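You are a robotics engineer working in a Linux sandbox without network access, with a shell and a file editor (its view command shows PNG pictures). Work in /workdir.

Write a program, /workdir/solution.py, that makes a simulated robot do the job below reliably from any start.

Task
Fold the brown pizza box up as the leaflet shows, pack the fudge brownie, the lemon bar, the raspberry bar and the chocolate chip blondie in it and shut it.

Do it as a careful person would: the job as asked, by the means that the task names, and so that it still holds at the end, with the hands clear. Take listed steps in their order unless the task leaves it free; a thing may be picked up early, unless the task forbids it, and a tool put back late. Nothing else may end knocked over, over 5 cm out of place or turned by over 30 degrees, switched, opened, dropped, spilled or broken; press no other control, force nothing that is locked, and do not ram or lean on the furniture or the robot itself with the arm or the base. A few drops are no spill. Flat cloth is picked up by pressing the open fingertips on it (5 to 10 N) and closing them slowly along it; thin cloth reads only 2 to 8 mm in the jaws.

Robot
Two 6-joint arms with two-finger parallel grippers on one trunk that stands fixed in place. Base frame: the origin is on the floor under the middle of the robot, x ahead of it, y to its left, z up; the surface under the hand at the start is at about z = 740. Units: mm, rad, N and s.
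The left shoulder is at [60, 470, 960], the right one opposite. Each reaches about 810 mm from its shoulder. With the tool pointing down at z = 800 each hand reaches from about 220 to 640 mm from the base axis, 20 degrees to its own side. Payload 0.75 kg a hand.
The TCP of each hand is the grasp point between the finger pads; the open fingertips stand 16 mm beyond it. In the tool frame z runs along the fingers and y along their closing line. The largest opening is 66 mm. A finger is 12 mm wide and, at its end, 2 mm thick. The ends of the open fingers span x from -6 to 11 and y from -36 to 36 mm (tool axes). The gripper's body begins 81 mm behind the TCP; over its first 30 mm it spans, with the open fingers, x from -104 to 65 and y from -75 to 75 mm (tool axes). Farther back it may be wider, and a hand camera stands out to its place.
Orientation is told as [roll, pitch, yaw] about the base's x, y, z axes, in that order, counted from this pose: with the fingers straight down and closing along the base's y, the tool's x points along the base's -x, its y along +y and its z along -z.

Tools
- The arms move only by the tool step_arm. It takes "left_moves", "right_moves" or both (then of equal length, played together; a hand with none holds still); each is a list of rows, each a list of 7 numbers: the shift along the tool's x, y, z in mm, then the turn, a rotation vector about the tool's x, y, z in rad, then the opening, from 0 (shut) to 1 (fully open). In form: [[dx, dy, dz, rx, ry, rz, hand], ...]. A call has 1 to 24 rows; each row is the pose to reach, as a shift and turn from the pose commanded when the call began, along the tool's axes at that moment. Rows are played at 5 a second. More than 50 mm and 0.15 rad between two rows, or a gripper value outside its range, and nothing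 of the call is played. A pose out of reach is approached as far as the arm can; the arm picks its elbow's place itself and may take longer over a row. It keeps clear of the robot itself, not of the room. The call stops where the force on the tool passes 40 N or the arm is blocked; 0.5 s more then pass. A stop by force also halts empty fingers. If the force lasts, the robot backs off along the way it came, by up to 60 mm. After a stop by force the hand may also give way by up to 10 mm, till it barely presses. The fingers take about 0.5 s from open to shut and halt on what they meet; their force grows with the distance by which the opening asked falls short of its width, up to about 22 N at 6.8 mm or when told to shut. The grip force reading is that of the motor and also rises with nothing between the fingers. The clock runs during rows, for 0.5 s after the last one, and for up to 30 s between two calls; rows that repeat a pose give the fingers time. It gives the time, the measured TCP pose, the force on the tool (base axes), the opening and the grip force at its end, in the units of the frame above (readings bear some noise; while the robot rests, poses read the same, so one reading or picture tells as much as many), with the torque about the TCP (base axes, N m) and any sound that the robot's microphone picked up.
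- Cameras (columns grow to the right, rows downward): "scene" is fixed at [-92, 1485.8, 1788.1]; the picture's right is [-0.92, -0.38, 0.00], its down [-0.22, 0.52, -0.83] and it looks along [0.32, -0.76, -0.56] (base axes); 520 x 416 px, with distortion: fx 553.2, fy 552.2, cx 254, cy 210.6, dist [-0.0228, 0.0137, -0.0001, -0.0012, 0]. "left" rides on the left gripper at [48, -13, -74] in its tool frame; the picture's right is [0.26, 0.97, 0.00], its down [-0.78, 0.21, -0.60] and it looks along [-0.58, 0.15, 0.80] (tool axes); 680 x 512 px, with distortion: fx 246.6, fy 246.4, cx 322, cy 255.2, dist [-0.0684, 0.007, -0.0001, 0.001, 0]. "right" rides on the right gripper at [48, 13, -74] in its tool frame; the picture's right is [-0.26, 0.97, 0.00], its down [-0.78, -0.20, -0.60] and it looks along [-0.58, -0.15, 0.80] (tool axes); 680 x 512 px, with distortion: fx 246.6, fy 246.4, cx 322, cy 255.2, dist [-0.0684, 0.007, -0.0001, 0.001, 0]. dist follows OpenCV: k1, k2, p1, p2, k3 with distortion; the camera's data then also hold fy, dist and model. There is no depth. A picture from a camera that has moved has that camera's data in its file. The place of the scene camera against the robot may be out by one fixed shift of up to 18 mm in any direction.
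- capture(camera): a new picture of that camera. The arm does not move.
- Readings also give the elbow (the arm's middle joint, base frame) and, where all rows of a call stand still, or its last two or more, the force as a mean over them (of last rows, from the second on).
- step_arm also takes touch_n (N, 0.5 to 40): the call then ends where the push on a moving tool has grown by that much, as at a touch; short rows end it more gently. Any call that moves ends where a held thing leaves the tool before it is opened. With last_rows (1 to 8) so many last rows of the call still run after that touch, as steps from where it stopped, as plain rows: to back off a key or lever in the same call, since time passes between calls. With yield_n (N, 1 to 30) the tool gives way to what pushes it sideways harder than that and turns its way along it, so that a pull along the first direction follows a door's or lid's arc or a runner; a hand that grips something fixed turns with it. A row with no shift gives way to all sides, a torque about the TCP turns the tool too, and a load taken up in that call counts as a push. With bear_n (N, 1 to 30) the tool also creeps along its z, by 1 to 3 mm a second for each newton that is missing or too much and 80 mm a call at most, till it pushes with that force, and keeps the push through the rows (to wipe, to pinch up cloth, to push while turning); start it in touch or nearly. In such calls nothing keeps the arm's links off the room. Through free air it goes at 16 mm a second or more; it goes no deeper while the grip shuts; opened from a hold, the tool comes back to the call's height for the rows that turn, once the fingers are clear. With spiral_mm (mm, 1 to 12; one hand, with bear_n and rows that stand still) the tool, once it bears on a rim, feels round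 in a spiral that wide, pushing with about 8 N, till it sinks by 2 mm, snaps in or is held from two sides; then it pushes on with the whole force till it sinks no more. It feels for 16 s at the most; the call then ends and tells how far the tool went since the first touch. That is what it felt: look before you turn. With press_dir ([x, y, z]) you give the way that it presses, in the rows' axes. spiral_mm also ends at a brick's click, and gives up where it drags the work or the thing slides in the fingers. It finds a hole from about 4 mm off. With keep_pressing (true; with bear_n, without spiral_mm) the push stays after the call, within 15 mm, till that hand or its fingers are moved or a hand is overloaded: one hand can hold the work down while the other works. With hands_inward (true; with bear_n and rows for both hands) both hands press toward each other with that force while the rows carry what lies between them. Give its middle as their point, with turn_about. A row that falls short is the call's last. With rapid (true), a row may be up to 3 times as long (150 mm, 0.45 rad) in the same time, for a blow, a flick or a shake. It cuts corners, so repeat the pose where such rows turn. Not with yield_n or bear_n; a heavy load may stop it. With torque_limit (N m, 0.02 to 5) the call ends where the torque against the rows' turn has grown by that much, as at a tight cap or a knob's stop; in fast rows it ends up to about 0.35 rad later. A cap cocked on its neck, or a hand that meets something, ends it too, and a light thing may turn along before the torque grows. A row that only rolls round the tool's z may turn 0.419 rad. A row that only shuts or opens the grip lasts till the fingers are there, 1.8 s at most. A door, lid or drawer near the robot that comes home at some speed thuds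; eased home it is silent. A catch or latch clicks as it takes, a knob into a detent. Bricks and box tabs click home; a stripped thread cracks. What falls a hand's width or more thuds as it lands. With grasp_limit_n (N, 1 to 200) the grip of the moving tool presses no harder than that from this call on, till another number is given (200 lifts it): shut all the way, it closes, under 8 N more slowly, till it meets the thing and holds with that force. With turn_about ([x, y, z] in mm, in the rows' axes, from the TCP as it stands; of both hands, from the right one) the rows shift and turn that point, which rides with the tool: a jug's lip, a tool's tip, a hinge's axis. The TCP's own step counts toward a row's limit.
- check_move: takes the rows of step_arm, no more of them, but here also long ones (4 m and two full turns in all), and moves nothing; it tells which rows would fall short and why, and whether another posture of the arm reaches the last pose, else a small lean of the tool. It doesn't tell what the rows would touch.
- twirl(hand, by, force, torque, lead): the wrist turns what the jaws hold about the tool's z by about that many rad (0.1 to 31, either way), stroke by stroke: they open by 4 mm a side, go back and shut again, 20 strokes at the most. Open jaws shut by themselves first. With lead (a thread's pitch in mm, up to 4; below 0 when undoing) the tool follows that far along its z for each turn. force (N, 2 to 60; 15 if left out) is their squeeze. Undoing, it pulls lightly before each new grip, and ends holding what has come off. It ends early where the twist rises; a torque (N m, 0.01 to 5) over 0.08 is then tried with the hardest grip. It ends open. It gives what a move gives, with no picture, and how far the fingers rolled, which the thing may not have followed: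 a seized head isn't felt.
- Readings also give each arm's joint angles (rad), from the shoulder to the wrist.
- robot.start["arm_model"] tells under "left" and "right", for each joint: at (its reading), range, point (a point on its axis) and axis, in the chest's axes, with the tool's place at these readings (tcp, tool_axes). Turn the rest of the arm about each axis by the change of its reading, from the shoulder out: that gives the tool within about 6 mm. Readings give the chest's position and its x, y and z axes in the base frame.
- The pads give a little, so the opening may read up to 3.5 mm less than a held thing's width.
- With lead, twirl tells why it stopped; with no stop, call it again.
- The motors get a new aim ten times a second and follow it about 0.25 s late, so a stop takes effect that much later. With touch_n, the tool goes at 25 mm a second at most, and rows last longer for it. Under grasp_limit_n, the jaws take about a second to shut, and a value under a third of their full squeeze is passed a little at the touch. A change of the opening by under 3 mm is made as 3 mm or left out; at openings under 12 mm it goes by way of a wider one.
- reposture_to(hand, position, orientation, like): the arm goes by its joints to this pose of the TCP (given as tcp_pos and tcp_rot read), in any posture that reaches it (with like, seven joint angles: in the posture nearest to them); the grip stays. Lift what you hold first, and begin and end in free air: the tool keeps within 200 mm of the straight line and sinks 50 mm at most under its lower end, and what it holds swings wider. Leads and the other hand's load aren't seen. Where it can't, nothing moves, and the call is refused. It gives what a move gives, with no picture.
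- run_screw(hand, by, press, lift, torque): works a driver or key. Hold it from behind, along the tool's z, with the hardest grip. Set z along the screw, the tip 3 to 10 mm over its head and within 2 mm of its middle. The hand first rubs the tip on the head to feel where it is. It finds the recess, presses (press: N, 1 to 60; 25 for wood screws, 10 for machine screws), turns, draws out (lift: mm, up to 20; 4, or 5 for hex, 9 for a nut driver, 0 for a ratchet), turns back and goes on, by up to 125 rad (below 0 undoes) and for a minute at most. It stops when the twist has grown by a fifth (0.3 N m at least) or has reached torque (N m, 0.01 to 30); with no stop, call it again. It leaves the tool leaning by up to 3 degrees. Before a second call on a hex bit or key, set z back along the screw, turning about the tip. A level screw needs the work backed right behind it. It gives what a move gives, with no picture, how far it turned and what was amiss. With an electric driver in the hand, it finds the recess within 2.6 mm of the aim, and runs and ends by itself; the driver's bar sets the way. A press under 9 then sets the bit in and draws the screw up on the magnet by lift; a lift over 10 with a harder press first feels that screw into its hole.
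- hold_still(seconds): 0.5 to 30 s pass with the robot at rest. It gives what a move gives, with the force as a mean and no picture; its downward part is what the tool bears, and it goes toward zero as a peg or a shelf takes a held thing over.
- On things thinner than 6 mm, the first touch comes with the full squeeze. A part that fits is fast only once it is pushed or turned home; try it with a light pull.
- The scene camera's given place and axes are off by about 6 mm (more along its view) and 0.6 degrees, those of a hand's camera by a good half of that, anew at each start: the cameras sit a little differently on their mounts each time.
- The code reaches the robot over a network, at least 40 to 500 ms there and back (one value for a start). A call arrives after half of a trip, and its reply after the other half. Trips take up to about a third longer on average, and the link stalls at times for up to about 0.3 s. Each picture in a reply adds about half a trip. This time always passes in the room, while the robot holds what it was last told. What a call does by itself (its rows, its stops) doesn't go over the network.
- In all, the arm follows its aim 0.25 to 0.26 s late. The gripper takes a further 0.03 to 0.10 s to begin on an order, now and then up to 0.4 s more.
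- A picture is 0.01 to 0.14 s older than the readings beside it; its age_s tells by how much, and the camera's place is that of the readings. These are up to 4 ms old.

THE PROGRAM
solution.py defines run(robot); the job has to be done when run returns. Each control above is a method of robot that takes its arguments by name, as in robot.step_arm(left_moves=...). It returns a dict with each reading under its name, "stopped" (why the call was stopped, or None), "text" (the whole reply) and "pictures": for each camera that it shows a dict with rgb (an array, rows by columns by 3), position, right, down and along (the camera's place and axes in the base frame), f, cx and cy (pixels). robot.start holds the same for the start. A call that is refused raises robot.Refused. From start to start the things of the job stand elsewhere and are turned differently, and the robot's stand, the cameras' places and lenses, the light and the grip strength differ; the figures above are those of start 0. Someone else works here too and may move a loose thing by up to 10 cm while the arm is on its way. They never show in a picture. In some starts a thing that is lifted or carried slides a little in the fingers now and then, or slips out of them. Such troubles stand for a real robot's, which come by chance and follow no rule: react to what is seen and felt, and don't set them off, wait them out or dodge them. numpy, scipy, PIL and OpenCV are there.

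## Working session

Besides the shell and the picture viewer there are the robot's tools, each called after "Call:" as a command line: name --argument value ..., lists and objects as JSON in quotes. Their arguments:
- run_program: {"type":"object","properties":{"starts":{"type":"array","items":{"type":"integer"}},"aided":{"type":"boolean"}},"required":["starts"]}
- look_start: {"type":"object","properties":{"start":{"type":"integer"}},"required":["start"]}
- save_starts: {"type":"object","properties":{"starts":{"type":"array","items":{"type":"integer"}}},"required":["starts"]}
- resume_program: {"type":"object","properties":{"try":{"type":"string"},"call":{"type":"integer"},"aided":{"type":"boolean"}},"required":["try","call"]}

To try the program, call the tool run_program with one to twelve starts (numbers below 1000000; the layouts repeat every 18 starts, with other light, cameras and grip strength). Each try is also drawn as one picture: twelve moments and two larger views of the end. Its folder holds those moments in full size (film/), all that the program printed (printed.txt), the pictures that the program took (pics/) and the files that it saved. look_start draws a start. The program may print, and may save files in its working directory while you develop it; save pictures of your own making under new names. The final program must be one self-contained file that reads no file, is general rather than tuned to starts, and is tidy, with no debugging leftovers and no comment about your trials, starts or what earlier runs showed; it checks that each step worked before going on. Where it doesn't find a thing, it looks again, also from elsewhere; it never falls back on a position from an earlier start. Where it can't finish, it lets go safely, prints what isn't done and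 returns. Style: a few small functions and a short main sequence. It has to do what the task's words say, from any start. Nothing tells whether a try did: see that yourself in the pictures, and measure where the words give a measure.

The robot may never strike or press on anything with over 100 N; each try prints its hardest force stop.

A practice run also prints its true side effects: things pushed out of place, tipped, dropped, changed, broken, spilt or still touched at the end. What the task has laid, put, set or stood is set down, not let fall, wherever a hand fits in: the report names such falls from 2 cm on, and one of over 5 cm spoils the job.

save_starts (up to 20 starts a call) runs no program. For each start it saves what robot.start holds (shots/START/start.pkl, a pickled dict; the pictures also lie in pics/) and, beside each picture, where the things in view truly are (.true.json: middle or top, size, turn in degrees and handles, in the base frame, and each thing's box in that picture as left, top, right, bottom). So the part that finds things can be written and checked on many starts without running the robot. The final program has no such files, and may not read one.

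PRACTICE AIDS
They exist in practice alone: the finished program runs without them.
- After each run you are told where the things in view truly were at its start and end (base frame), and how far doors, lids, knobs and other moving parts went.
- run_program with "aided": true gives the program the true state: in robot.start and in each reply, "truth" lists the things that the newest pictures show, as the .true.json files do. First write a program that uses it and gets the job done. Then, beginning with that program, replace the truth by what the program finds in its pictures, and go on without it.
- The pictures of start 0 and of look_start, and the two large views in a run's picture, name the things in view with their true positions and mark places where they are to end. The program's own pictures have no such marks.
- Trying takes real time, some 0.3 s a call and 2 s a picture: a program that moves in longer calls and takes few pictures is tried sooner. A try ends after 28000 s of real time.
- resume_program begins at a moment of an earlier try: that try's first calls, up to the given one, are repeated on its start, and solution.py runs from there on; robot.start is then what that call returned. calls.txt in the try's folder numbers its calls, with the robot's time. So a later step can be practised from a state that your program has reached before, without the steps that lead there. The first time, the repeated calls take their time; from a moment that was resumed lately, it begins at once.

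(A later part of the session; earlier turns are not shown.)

```bash
cd /workdir; wc -l src/*.py; cat mk.py
```

```text
   77 src/arm0.py
   22 src/base.py
   24 src/dev.py
   19 src/e1.py
    4 src/e2.py
   29 src/e3.py
   23 src/e4.py
   21 src/e5.py
    2 src/e6.py
   38 src/e7.py
   13 src/e8.py
    2 src/e9.py
   35 src/kin.py
  150 src/ops.py
   81 src/ops2.py
   26 src/x0.py
  566 total
import sys,base64,pickle,glob
exp=sys.argv[1]; res='RESUME=None\n'
if len(sys.argv)>2:
    d=glob.glob(f'runs/{int(sys.argv[2]):03d}_*')[0] if sys.argv[2].isdigit() else sys.argv[2]
    b=open(glob.glob(f'{d}/**/state_{sys.argv[3]}.pkl',recursive=True)[0],'rb').read()
    res=f'RESUME={base64.b64encode(b)!r}\n'; print('try',d,'call',pickle.loads(b)['calls'])
open('solution.py','w').write(''.join(open(f'src/{f}.py').read() for f in ['base','kin','arm0','dev','ops','ops2',exp])+res)
```

```bash
cd /workdir; cat src/base.py src/kin.py src/arm0.py src/dev.py
```

```text
import numpy as np, pickle, cv2
from scipy.spatial.transform import Rotation as Rot
from numpy.linalg import inv, norm
np.set_printoptions(precision=1,suppress=True,linewidth=220)
R0=np.diag([-1.,1,-1])
TIP=16.0
def rot_of(rpy): return Rot.from_euler('xyz',rpy).as_matrix()@R0
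def pose(p=(0,0,0),R=None):
    T=np.eye(4); T[:3,3]=p
    if R is not None: T[:3,:3]=R
    return T
def turn(axis,deg): return Rot.from_rotvec(np.radians(deg)*np.array(axis,float)/norm(axis)).as_matrix()
def about(point,axis,deg):
    R=turn(axis,deg); return pose(np.array(point)-R@point,R)
def axes(z,y):
    z=np.array(z,float); z/=norm(z); y=np.array(y,float); y-=z*(y@z); y/=norm(y); return np.c_[np.cross(y,z),y,z]
def at(p,R,local=(0,0,TIP)): return pose(np.array(p,float)-R@local,R)
def rotvec(R): return Rot.from_matrix(R).as_rotvec()
def between(A,B,t):
    return pose(A[:3,3]+(B[:3,3]-A[:3,3])*t,A[:3,:3]@Rot.from_rotvec(rotvec(A[:3,:3].T@B[:3,:3])*t).as_matrix())
def xf(T,P): return np.asarray(P,float)@T[:3,:3].T+T[:3,3]
X,Y,Z=np.eye(3)
JOINTS = [0, 1, 3, 4, 5, 6]
class Kin:
    def __init__(s, m, chest):
        s.axis = np.array(m['axis'])[JOINTS]; s.axis /= np.linalg.norm(s.axis, axis=1)[:, None]
        s.point = np.array(m['point'])[JOINTS] + chest
        s.at = np.array(m['at'])[JOINTS]; s.range = np.array(m['range'])[JOINTS]
        u, _, vt = np.linalg.svd(np.array(m['tool_axes']).T)
        s.home = pose(np.array(m['tcp']) + chest, u @ vt)
    def links(s, q):
        Rs = Rot.from_rotvec(s.axis * (q - s.at)[:, None]).as_matrix()
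        R = np.eye(3); t = np.zeros(3); A = []; P = []
        for a, p, Ri in zip(s.axis, s.point, Rs):
            A.append(R @ a); P.append(R @ p + t)
            t = t + R @ (p - Ri @ p); R = R @ Ri
        return pose(t, R) @ s.home, np.array(A), np.array(P)
    def fk(s, q, jac=False):
        T, A, P = s.links(q)
        return (T, np.vstack([np.cross(A, T[:3, 3] - P).T, A.T])) if jac else T
    def weight(s, q):
        T, A, P = s.links(q)
        masses = [(P[2], 2), (P[4], 5), (T[:3, 3] - 120 * T[:3, 2], 6)]
        return sum((A * np.cross(p - P, -Z)).sum(1) * (np.arange(6) < n) for p, n in masses) * 9.81e-3
    def torque(s, q, F, point):
        T, A, P = s.links(q)
        return (A * np.cross(xf(T, point) - P, F)).sum(1) / 1000
    def ik(s, T, q):
        q = np.array(q, float); W = np.array([1, 1, 1, 200, 200, 200.])
        for _ in range(40):
            C, J = s.fk(q, True)
            e = W * np.r_[T[:3, 3] - C[:3, 3], Rot.from_matrix(T[:3, :3] @ C[:3, :3].T).as_rotvec()]
            if np.linalg.norm(e) < 0.02: break
            J = J * W[:, None]
            dq = np.linalg.solve(J.T @ J + 4 * np.eye(6), J.T @ e)
            q = np.clip(q + dq * min(1, 0.4 / np.abs(dq).max()), *s.range.T)
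        return q, np.linalg.norm(e)
LOG=[]
class Arm:
    def __init__(s,robot,h,state=None):
        s.r=robot; s.h=h; st=robot.start
        s.kin=Kin(MODEL[h],np.array([0,0,960.]))
        s.note(st); s.q=s.qr.copy(); s.lean=np.zeros(6); s.load=None; s.bias=np.zeros(6); s.g=st[h+'_finger_gap']/66
        s.cmd=pose(s.read[:3,3]+[0,0,3.5],R0)
        if state: s.q,s.lean,s.g,s.cmd=state
    def note(s,r):
        s.read=pose(r[s.h+'_tcp_pos'],rot_of(r[s.h+'_tcp_rot'])); s.qr=s.kin.ik(s.read,np.array(r[s.h+'_joint angles'])[JOINTS])[0]
        s.F=np.array(r[s.h+'_contact_force']); s.M=np.array(r[s.h+'_moment']); s.gap=r[s.h+'_finger_gap']
    @property
    def T(s): return s.kin.fk(s.q)
    def aim(s,q,lean):
        g=s.kin.weight(q); tau=s.kin.torque(q,*s.load) if s.load is not None else 0
        lead=np.array([0,11,0,0,0,0])-np.array([0,2.7,0,0,0,0])*g+np.array([5,5.6,3,11,7,30])*tau+lean*(np.array([2.2,7,4.5,3,3.5,2.5])+np.array([0,1.05,0.7,0,0,0])*np.abs(g-tau))
        return s.kin.fk(q+s.bias+lead/1000)
    def line(s,T,g=None,v=20,w=0.1,A=None):
        A=s.T if A is None else A
        n=int(max(1,np.ceil(norm(T[:3,3]-A[:3,3])/v),np.ceil(norm(rotvec(A[:3,:3].T@T[:3,:3]))/w)))
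        return [(between(A,T,i/n),s.g if g is None else g) for i in range(1,n+1)]
    def aims(s,path):
        out=[]; last=s.cmd
        for T,g in path:
            q,e=s.kin.ik(T,s.q)
            if e>0.5: raise RuntimeError(f'{s.h} unreachable {T[:3,3]} {e} {q}')
            s.lean=np.clip(s.lean+(q-s.q)/0.002,-1,1); s.q=q; C=s.aim(q,s.lean)
            n=int(max(1,np.ceil(norm(C[:3,3]-last[:3,3])/48),np.ceil(norm(rotvec(last[:3,:3].T@C[:3,:3]))/0.145)))
            out+=[(between(last,C,i/n),g) for i in range(1,n+1)]; last=C; s.g=g
        return out
    def rows(s,aims):
        D=[inv(s.cmd)@C for C,_ in aims]; s.cmd=aims[-1][0]
        return [[*map(float,d[:3,3]),*map(float,rotvec(d[:3,:3])),float(g)] for d,(_,g) in zip(D,aims)]
    def follow(s,path,**k): return play({s:path},**k)
    def go(s,T,g=None,v=20,w=0.1,hold=0,**k):
        p=s.line(T,g,v,w); return s.follow(p+p[-1:]*hold,**k)
    def learn(s): s.bias=s.bias+s.q-s.qr; s.q=s.qr.copy()
    def air(s,T,g=None,**k):
        s.load=None; s.go(T,g,**{'v':40,'w':0.14,**k}); s.learn()
    def touch(s,T,depth=5):
        s.go(pose([0,0,-depth])@T,v=4); dz=s.read[2,3]-T[2,3]; s.q=s.qr.copy(); return dz
    def bear(s,path,n,**k): return s.follow(path,bear_n=n,press_dir=[*map(float,s.cmd[:3,:3].T@-Z)],**k)
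    def sync(s):
        C=s.cmd; q=s.q; like=[*map(float,q[:2]),0.,*map(float,q[2:])]
        r=ROBOT.reposture_to(hand=s.h,position=[*map(float,C[:3,3])],orientation=[*map(float,Rot.from_matrix(C[:3,:3]@R0).as_euler('xyz'))],like=like)
        for a in ARMS: a.note(r)
        global LAST; LAST=r
    def err(s): return s.read[:3,3]-s.T[:3,3]
def play(paths,**k):
    A={a:a.aims(p) for a,p in paths.items()}; n=max(map(len,A.values()))
    A={a:v+v[-1:]*(n-len(v)) for a,v in A.items()}
    for i in range(0,n,24):
        r=ROBOT.step_arm(**{a.h+'_moves':a.rows(v[i:i+24]) for a,v in A.items()},**k)
        for a in ARMS: a.note(r)
        extra=[l for l in r['text'].split('\n') if not l.startswith(('left_','right_','time_s','chest','left joints','right joints','stops so far','hardest press'))]
        if extra: print('   !',extra)
        for a in A:
            if a.h+' hand out of reach' in r['text']: a.cmd=a.aim(a.qr,a.lean); a.q=a.qr.copy()
        if r['stopped']:
            for a in A: a.q=a.qr.copy(); a.lean=np.zeros(6); a.cmd=a.read.copy()
            break
    global LAST; LAST=r
    return r
TRUTH={}
def see(c,quiet=False):
    r=ROBOT.capture(camera=c); truth(r,quiet); return r['pictures'][c]
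def truth(r=None,quiet=False):
    r=r or LAST
    for t in r.get('truth',[]): TRUTH[t['name'].replace('brown pizza box','').strip() or 'box']=t
    names=[t['name'].replace('brown pizza box','').strip() for t in r.get('truth',[]) if 'now' in t and abs(t['now'])>0.5]
    b=TRUTH.get('box')
    if b and not quiet: print('  box',b['centre'],b['yaw'],'tilt',b['tilt'],{n:TRUTH[n]['now'] for n in names})
def boxpose():
    b=TRUTH['box']; return pose([*b['centre'][:2],740],turn(Z,b['yaw']))
def setup(robot):
    global ROBOT,ARMS,MODEL,LAST
    ROBOT=robot; LAST=robot.start; MODEL=robot.start['arm_model']; ARMS=[Arm(robot,'left'),Arm(robot,'right')]; truth(); return ARMS
import base64
CALLS=0; S={}
class Counted:
    def __init__(s,r): s._r=r; s.start=r.start; s.Refused=r.Refused
    def __getattr__(s,n):
        f=getattr(s._r,n)
        def g(**k):
            global CALLS
            r=f(**k); CALLS+=1; return r
        return g
def mark(name):
    st=dict(calls=CALLS,S=S,TRUTH=TRUTH,MODEL=MODEL,LAST={k:v for k,v in LAST.items() if k!='pictures'},arms=[{k:v for k,v in a.__dict__.items() if k not in('r','kin')} for a in ARMS])
    pickle.dump(st,open(f'state_{name}.pkl','wb')); print('== mark',name,CALLS)
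def run(robot):
    global ROBOT,ARMS,MODEL,LAST,CALLS,L,R
    robot=Counted(robot)
    if RESUME:
        st=pickle.loads(base64.b64decode(RESUME)); CALLS=st['calls']; S.update(st['S']); TRUTH.update(st['TRUTH']); MODEL=st['MODEL']; LAST=st['LAST']; ROBOT=robot
        ARMS=[]
        for d in st['arms']:
            a=Arm.__new__(Arm); a.__dict__.update(d); a.r=robot; a.kin=Kin(MODEL[a.h],np.array([0,0,960.])); ARMS.append(a)
    else: setup(robot)
    L,R=ARMS
    main()
```

```bash
cd /workdir; cat src/ops.py src/ops2.py src/e9.py
```

```text
def st(tag='',a=None):
    a=a or L; truth(quiet=True); b=TRUTH['box']
    print(f'{tag:7s} e',a.err().round().astype(int),'F',a.F.round().astype(int),'gap',a.gap,'box',np.array(b['centre']).astype(int),int(b['yaw']),b['tilt'],' '.join(f"{''.join(w[0] for w in n.split())}={t['now']:.0f}" for n,t in TRUTH.items() if 'now' in t and abs(t['now'])>0.7))
def toward(A,p):
    d=A.kin.point[1]-p; d[2]=0; return d/norm(d)
PITCH=[0]
def frame(A,B,hinge,out,f=None):
    """x out of the box, z up, origin on the table under the hinge; f = side of the outer finger"""
    out=np.array(out,float); H=B@pose(hinge,np.c_[out,np.cross(Z,out),Z])
    f=f or (1 if (H[:3,:3]@axes(-Z,X)[:,0])@toward(A,H[:3,3])>0 else -1)
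    def O(x,z,a,gap=66,finger=1): return H@at([x,0,z],turn(-Y,a)@axes(-Z,f*X)@turn(Y,-PITCH[0]),(0,f*finger*gap/2,TIP))
    return O,f
def now(n): return TRUTH[n]['now'] if n in TRUTH else 0
def look(A=None): see((A or L).h,True)
def place(B,x,y,yaw): return pose([x,y,B[2,3]],turn(Z,yaw))
def sin(d): return np.sin(np.radians(d))
def cos(d): return np.cos(np.radians(d))
def tan(d): return np.tan(np.radians(d))
def rise(A,h=70,g=None):
    A.load=None; A.go(pose([0,0,h])@A.T,g,v=12); A.air(pose([0,0,5])@A.T)
def push(A,path,F,point,gain=(0,0,0.7),**k):
    A.load=(F+A.extra,point); A.follow(path,**k); A.extra=A.extra+np.clip(np.array(gain)*(F+A.F),-5,5)
def land(A,O,f,ax,x,g,N,nudge=0):
    a=-4.5
    A.air(O(x+nudge,90,a,g),g=g/66); A.sync(); A.air(O(x+nudge,20,a,g),v=20); A.air(O(x+nudge,6,a,g),v=5)
    if nudge: A.air(O(x+nudge,2,a,g),v=5); A.air(O(x,1.5,a,g),v=3)
    A.go(O(x,-1,a,g),v=4); A.extra=np.zeros(3); z=-0.5
    push(A,[(O(x,z,a,g),g/66)]*2,-0.6*N*Z,(0,f*20,TIP))
    for i in range(14):
        a+=0.4
        push(A,[(O(x,z,a,g),g/66)]*2,-N*Z,(0,0,TIP)); share=-(A.M@ax)/(0.033*A.F[2])
        if share>0.2 and A.F[2]>0.8*N: break
    return a,z+g*sin(-a)
def pinch(A,B,name,hinge,out,W,N=27,G=6,f=None,th=0,steps=((0,6),(12,9),(24,9),(36,3),(48,2)),nudge=0,bmax=12):
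    O,f=frame(A,B,hinge,out,f); o=B[:3,:3]@out; ax=np.cross(o,Z); w=W*cos(th); b=min(66-w-3,bmax); g=min(66,w+b+4)
    a,z=land(A,O,f,ax,w-4 if nudge else g-b,g,N,nudge)
    push(A,[(A.T,0.15)]*7,-N*Z,(0,0,TIP),grasp_limit_n=G)
    x=xf(inv(B@pose(hinge,np.c_[out,np.cross(Z,out),Z]))@A.T,(0,-f*A.gap/2,TIP))[0]; log=[]
    for a2,dx in steps:
        a2=a2 or a; t=np.linspace(0,1,8 if a2!=a else 4)[1:]; d=A.gap
        push(A,[(O(x-dx*u,z,a+(a2-a)*u,d,-1),0.15) for u in t],-N*Z-0.3*N*o,(0,-30*f,TIP)); a=a2; x-=dx
        truth(quiet=True); log.append(f'a{a:.0f}:{now(name):.0f},g{A.gap:.0f},F{A.F@o:.0f}/{A.F[2]:.0f}')
        if A.gap<w-14: break
    A.load=(-5*Z,(0,0,TIP)); A.go(A.T,hold=1)
    rise(A,70,min(1,(A.gap+12)/66)); truth(quiet=True); print('  pinch',*log,'rest',now(name))
def clamp(A,B,hinge,out,W,th,f=None,beta=None):
    O,f=frame(A,B,hinge,out,f)
    if beta is None: beta=np.clip(42-th,0,25)
    m=90-beta-th; E=np.array([W*cos(th),1.35+W*sin(th)]); u=np.array([sin(beta),cos(beta)]); n=np.array([cos(beta),-sin(beta)])
    s=min((E[1]-2.5)/cos(beta),26*cos(m)+4); gap=min(66,s*tan(m)+2.7/cos(m)+14); P=E-s*u+7*n
    A.air(O(*(P+70*u),-beta,gap),g=gap/66,grasp_limit_n=200); A.air(O(*(P+(s+8)*u),-beta,gap),v=20); A.air(O(*(P+3*u),-beta,gap),v=8); A.go(O(*P,-beta,gap))
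    A.go(A.T,g=0)
    r=W-s-2; A.go(O(r*u[0],1.35+r*u[1],-beta,0),v=4,hold=2); st(f'clamp{s:.0f}',A)
    return r,90-beta
def slide(A,B,B2):
    D=B2@inv(B); T=A.T; A.go(D@T,v=15,w=0.05); st('slide',A); return B2
def swing(A,B,hinge,out,r,a,b,f=None):
    O,f=frame(A,B,hinge,out,f)
    A.follow([(O(r*cos(u),1.35+r*sin(u),u-90,0),0) for u in np.linspace(a,b,int(abs(b-a)/5)+2)[1:]]); st(f'sw{b}',A)
def dwell(n):
    for i in range(n): ROBOT.hold_still(seconds=30)
def let_go(A,g=0.35):
    A.go(A.T,g=g,hold=1); A.air(A.T@pose([0,0,-60])); st('free',A)
def fold(name,hinge,out,W=53,to=None,to2=None,top=137,wait=2):
    for i in range(8):
        O,f=frame(L,boxpose(),hinge,out); L.air(O(10,90,0,0),g=1)
        look(); th=now(name); B=boxpose()
        if th>18: break
        pinch(L,B,name,hinge,out,W,th=th)
    r,u=clamp(L,B,hinge,out,W,th)
    swing(L,B,hinge,out,r,u,90)
    if to: B=slide(L,B,place(B,*to))
    swing(L,B,hinge,out,r,90,top); dwell(wait); swing(L,B,hinge,out,r,top,90)
    if to2: B=slide(L,B,place(B,*to2))
    let_go(L); look()
def ear(A,name,sx,sy,N=13,p=(15,31),wait=1,tilt=5):
    c=xf(boxpose(),[sx*60,sy*80,0]); A.air(at(c+[0,0,130],A.T[:3,:3] if A.T[2,2]<-0.9 else axes(-Z,Y)),g=1); look(); B=boxpose()
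    u=-sx*X; v=-sy*Y; P=np.array([sx*91.4,sy*93.3,2.7])+p[0]*u+p[1]*v
    d=lambda g: u*cos(g)+v*sin(g)
    f=1 if (B[:3,:3]@axes(-Z,d(-90))[:,0])@toward(A,xf(B,P))>0 else -1
    def O(g,gap,z=0): return B@at(P+z*Z,turn(np.cross(d(g),Z),tilt)@axes(-Z,f*d(g)),(0,-f*gap/2,TIP))
    A.air(O(-132,66,100),g=1,grasp_limit_n=200); A.sync(); A.air(O(-132,66,62)); A.air(O(-132,66,8),v=12); st('over')
    A.go(O(-132,66,-1),v=4); A.extra=np.zeros(3); pt=(0,-20*f,TIP)
    for i in range(2): push(A,[(O(-132,66,-0.5),1)]*2,-N*Z,pt)
    keys=[(-132,66),(-110,60),(-85,45),(-65,28),(-48,14),(-43,4)]
    def seg(k0,k1): push(A,[(O(a,b,-0.5),b/66) for a,b in np.linspace(k0,k1,6)[1:]],-N*Z,pt)
    for k0,k1 in zip(keys,keys[1:]): seg(k0,k1)
    st('in'); dwell(wait)
    keys=[(-43,A.gap+3),(-60,26),(-85,46),(-120,60)]
    for k0,k1 in zip(keys,keys[1:]): seg(k0,k1)
    st('open'); rise(A,80); st('free')
def chain(psi,up,r):
    """point r along the inner wall, in the frame of the front crease (x outward, z up), and that wall's angle"""
    e=lambda d: np.array([cos(d),sin(d)])
    return np.array([0,1.35])+53.2*e(psi)+6.6*e(psi+up/4)+r*e(psi+up)
def front(A):
    out=-Y; hinge=[0,-153,0]; name='inner wall'; up=lambda: now('inner wall')+now('wall top')
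    for i in range(8):
        O,f=frame(A,boxpose(),hinge,out); A.air(O(10,110,0,0),g=1); look(); B=boxpose(); print('  upper',now('wall top'),now('inner wall'),now('front wall'))
        if up()>22: break
        pinch(A,B,name,[0,-156.3,0],out,52.3,th=up(),steps=((0,6),(12,9),(24,7),(33,3),(40,2)))
    PITCH[0]=15; r,u=clamp(A,B,[0,-156.3,0],out,52.3,up(),beta=12); mark('fc')
    swing(A,B,[0,-156.3,0],out,r,u,90); B=slide(A,B,place(B,400,205,-3))
    O,f=frame(A,B,[0,-96.5,0],out)
    A.follow([(O(*chain(0,b,r),b-90,0),0) for b in np.linspace(90,150,13)[1:]]); st('150'); dwell(1)
    p=chain(0,150,r+3)+[0.7,1.2]
    A.go(O(*p,60,18),g=18/66,hold=1); st('loose'); PITCH[0]=0
    A.go(O(*p,30,24),g=24/66); A.go(O(*p,5,30),g=30/66); st('upright')
    q=chain(0,180,r+3); A.extra=np.zeros(3)
    A.go(O(q[0],9,5,30),v=3); st('down')
    for i in range(2): push(A,[(O(q[0],8,5,30),30/66)]*3,-18*Z,(0,f*15,TIP))
    st('flat'); dwell(1); A.load=None
    A.go(O(*p,5,30),v=4); A.go(O(75,45,0,66),g=1,v=6); rise(A,60); look(); st('rest')
def front2(A):
    out=-Y
    for i in range(4):
        O,f=frame(A,boxpose(),[0,-96.5,0],out); A.air(O(30,130,0,0),g=1); look(); B=boxpose(); st('look'); psi=now('front wall')
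        if psi>42: break
        w=53.2*cos(psi)+max(0,6.6*cos(psi+now('wall top')))+1.35
        pinch(A,B,'front wall',[0,-96.5,0],out,w,nudge=12 if w>54 else 0,bmax=22,steps=((0,4),(12,6),(24,4),(36,2),(48,2)))
def roll(A,gap=62):
    B=boxpose(); O,f=frame(A,B,[0,-96.5,0],-Y); psi,up=now('front wall'),now('inner wall')+now('wall top')
    p=chain(psi,up,44)+[0,2]
    A.air(O(*(p+[0,50]),0,gap,-1),g=gap/66,grasp_limit_n=200); A.sync(); A.air(O(*(p+[0,12]),0,gap,-1),v=10); k0=(psi,up)
    for k1 in [(psi,up+1),(64,up+10),(74,up+22),(86,135)]:
        A.follow([(O(*(chain(a,b,44)+[0,2]),0,gap,-1),gap/66) for a,b in np.linspace(k0,k1,6)[1:]]); st(f'{k1}'); k0=k1
    x,z=chain(*k0,44)+[0,2]
    for g,zz in ((45,25),(30,18),(18,12),(0,10)):
        A.go(O(6,zz,0,max(g,9),1),g=g/66,v=3,hold=1); st(f'g{g}'); print([l for l in LAST['text'].split('\n') if 'sound' in l or 'click' in l])
    A.go(A.T,g=0,hold=5); st('hold'); look()
    A.go(A.T,g=0.5,hold=2); st('open'); rise(A,90); look(); st('free')
def drag(A,B2,point=(0,10),N=14):
    c=xf(boxpose(),[*point,0]); O,f=frame(A,boxpose(),[point[0],point[1],0],-Y); A.air(O(33,130,0),g=1); look(); B=boxpose()
    O,f=frame(A,B,[point[0],point[1],2.7],-Y); ax=np.cross(B[:3,:3]@-Y,Z)
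    a,z=land(A,O,f,ax,33,66,N); D=B2@inv(B); d=(B2-B)[:3,3]; T=O(33,-0.5,a)
    p=A.line(D@T,v=10,w=0.04,A=T)
    for i in range(0,len(p),5): push(A,p[i:i+5],-N*Z+0.4*N*d/norm(d),(0,0,TIP)); st('drag')
    A.load=(-4*Z,(0,0,TIP)); A.go(A.T,hold=1); rise(A,80)
def raise_front(A,N=25,G=6):
    out=-Y; hinge=[0,-96.5,0]
    O,f=frame(A,boxpose(),hinge,out); A.air(O(30,130,0,0),g=1); look(); B=boxpose(); st('look'); psi=now('front wall')
    w=53.2*cos(psi)+max(0,6.6*cos(psi+now('wall top')))+1.35
    O,f=frame(A,B,hinge,out); o=B[:3,:3]@out; ax=np.cross(o,Z)
    a,z=land(A,O,f,ax,w-4,66,N,12)
    x=w-4-66; k0=(a,66,0)
    for k1 in [(a,60,4),(14,54,9),(26,46,12),(38,39,13)]:
        push(A,[(O(x-dx,z,a,g,-1),g/66) for a,g,dx in np.linspace(k0,k1,7)[1:]],-N*Z-0.3*N*o,(0,-30*f,TIP),grasp_limit_n=G); k0=k1; st(f'{k1[0]:.0f}')
    look(); dwell(1); st('dwell')
    push(A,[(O(x-dx,z,a,g,-1),g/66) for a,g,dx in np.linspace(k0,(30,66,13),5)[1:]],-0.5*N*Z,(0,-30*f,TIP)); st('open')
    A.load=None; A.go(A.T@pose([0,0,-30]),v=6); st('back'); A.air(A.T@pose([0,0,-70]),v=10); st('free')
HOME=np.array([405.,200.])
def stroke(A,name,hinge,out,W,th,peak,w=None,wait=0,N=26,G=6,a_end=None,axial=False,last=None):
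    B=boxpose(); O,f=frame(A,B,hinge,out); o=B[:3,:3]@out; ax=np.cross(o,Z); H=B@pose(hinge,np.c_[out,np.cross(Z,out),Z])
    nudge=12 if w else 0; w=w or W*cos(th)+1.35*sin(th); b=min(66-w-3,W-3 if th>12 else 12,8 if nudge else 99); g=min(66,w+b+4); phi=180-peak
    a_end=a_end or (35 if b>45 else 40 if b>30 else 46)
    g_end=(b*sin(phi)+1.35*(1-cos(phi)))/sin(a_end+phi) if peak>90+a_end else (b-W*cos(phi))*cos(a_end)+W*sin(phi)*sin(a_end)+1
    a,z=land(A,O,f,ax,w-4 if nudge else g-b,g,N if th<40 else 18,nudge); log=[]; pt=(0,-30*f,TIP); shift=0
    x=xf(inv(H)@A.T,(0,-f*g/2,TIP))[0]
    def note(): truth(quiet=True); log.append(f'a{a:.0f}:{now(name):.0f},g{A.gap:.0f},F{A.F@o:.0f}/{A.F[2]:.0f}')
    folded=th>40
    if not folded:
        push(A,[(A.T,max(g_end,w+b-14)/66)]*7,-N*Z,(0,0,TIP),grasp_limit_n=G); x=xf(inv(H)@A.T,(0,-f*A.gap/2,TIP))[0]; g0=A.gap
        for a2,dx in ((a,6),(12,9),(24,8),(36,3),(a_end,2)):
            t=np.linspace(0,1,8 if a2!=a else 4)[1:]; d=A.gap
            push(A,[(O(x-dx*u,z,a+(a2-a)*u,d,-1),max(g_end,d-14)/66) for u in t],-N*Z-0.3*N*o,pt); a=a2; x-=dx; shift+=dx; note()
            if A.gap<g0-11: folded=True; break
    if folded:
        k0=np.array([a,A.gap]); k1=np.array([a_end,g_end]); km=np.array([max(a,0.8*a_end),0.75*k0[1]+0.25*g_end])
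        for k in (km,(km+k1)/2,k1):
            push(A,[(O(x,z,u,d,-1),d/66) for u,d in np.linspace(k0,k,7)[1:]],-20*Z,pt,grasp_limit_n=14); k0=k; a=k[0]; note()
        if last:
            push(A,[(O(x,z,u,d,-1),d/66) for u,d in np.linspace((a,A.gap),last,9)[1:]],-22*Z,pt); a=last[0]
            push(A,[(O(x,z,a,A.gap,-1),max(last[1]-6,0)/66)]*3,-22*Z,pt,grasp_limit_n=10); note(); st('last')
        if wait: ROBOT.hold_still(seconds=wait)
    k0=np.array([a,A.gap]); k1=np.array([25,66]) if folded else np.array([a,min(66,A.gap+8)])
    A.extra[:]=0; push(A,[(O(x,z,u,d,-1),d/66) for u,d in np.linspace(k0,k1,10 if folded else 4)[1:]],-10*Z,pt); a=k1[0]; note()
    back=np.r_[HOME-B[:2,3],0]+shift*o; back*=min(1,50/norm(back))
    if norm(back)>8: push(A,A.line(pose(back)@A.T,v=7),-12*Z+5*back/norm(back),pt)
    A.load=(-3*Z,pt); A.go(A.T,hold=1); A.load=None
    if axial: A.go(A.T@pose([0,0,-30]),v=8); A.air(A.T@pose([0,0,-70]),v=14)
    else: rise(A,75)
    print('  stroke',f'b{b:.0f}',*log); st('rest')
def over(A,hinge,out):
    O,f=frame(A,boxpose(),hinge,out); A.air(O(10,115,0,0),g=1); look()
def crease(A,name,hinge,out,W,goal,peak,wait=25,extra=lambda:0):
    for i in range(7):
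        over(A,hinge,out); th=now(name)+extra()
        if th>goal: return
        stroke(A,name,hinge,out,W,th,peak,wait=wait if th>40 or peak<145 else 0)
def front3(A):
    hinge=[0,-96.5,0]
    for i in range(4):
        over(A,[0,-115,0],-Y); psi=now('front wall')
        if psi>48: return
        if i==3 or i>1 and psi<5: raise RuntimeError('front')
        w=53.2*cos(psi)+max(0,6.6*cos(psi+now('wall top')))+1.35
        stroke(A,'front wall',hinge,-Y,60,psi,94,w=w,wait=25,a_end=46 if psi<15 else 38,axial=psi>15)
def square(A,sx,to=None):
    hinge=[sx*91.4,0,0]; out=sx*X; over(A,hinge,out); B=boxpose(); O,f=frame(A,B,hinge,out)
    A.air(O(4,70,0,0),g=50/66); A.air(O(4,24,0,0),v=12)
    A.go(O(-2,24,5,0),g=0,hold=5,grasp_limit_n=8); A.go(O(-2,23,5,0),hold=1); st('square')
    if to: slide(A,B,place(B,*to))
    A.go(A.T,g=0.4,hold=1); rise(A,70)
def roll(A,r=41,x0=48):
    hinge=[x0,-96.5,0]
    O,f=frame(A,boxpose(),hinge,-Y); A.air(O(20,160,0,0),g=1,grasp_limit_n=200); look(); st('look')
    B=boxpose(); O,f=frame(A,B,hinge,-Y); psi,up=now('front wall'),now('inner wall')+now('wall top')
    p=chain(psi,up,r+2); n=np.array([sin(psi+up),-cos(psi+up)]); a=-20
    A.air(O(*(p+12*n+[0,35]),a,62,-1),g=62/66); A.sync(); A.air(O(*(p+8*n),a,62,-1),v=10)
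    k0=(*(p+8*n),a,62); pt=(0,-24*f,TIP)
    keys=[(*(p+n),a,62),(2,77,a,62),(-13,70,a,60),(-28,63,a,49),(-41,57,-15,46),(-52,48,-6,42),(-47,38,0,37),(-41,31,0,30),(-34,24,0,23),(-27,17,0,16),(-21,12,0,9)]
    for i,k1 in enumerate(keys):
        if i and k1[1]>keys[0][1]-3: continue
        A.load=(-(0,0,1,1,2,2,2,3,3,3,3)[i]*Z,pt)
        A.follow([(O(x,z,a,g,-1),g/66) for x,z,a,g in np.linspace(k0,k1,6)[1:]]); k0=k1; st(f'{k1[1]:.0f}')
        if A.F[2]>22: raise RuntimeError('blocked')
    A.go(A.T,g=0,hold=5); st('hold')
def lean(A,p,tilt,yaw=None,local=(0,0,TIP)):
    d=-toward(A,p) if yaw is None else np.array([cos(yaw),sin(yaw),0]); z=d*sin(tilt)-Z*cos(tilt)
    return at(p,axes(z,np.cross(Z,d)),local)
def seat():
    look(); B=boxpose(); P=lambda y,z: lean(R,xf(B,[-68,-96.5+y,z]),60,yaw=TRUTH['box']['yaw']+78,local=(11,0,TIP))
    R.air(P(-60,170),g=0); R.sync(); R.air(P(-20,90)); R.air(P(20,72),v=12); st('near',R); see('right',True); see('scene',True)
    L.go(L.T,g=0,hold=3,grasp_limit_n=10)
    R.go(P(20,55),v=3); R.extra=np.zeros(3); st('touch',R)
    for N in (10,18,24,29,33):
        for i in range(2): push(R,[(P(20,55),0)]*3,-N*Z,(15,0,0))
        st(f'N{N}',R)
        if now('wall top')>80: break
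    R.load=None; R.go(P(20,75),v=4); R.air(P(-60,170)); st('R off')
    L.load=None; L.go(L.T,g=1,hold=2); st('open'); rise(L,90); look(); st('free')
def main():
    roll(L); slide(L,boxpose(),place(boxpose(),405,200,-4)); mark('sq'); seat(); mark('ro')
```

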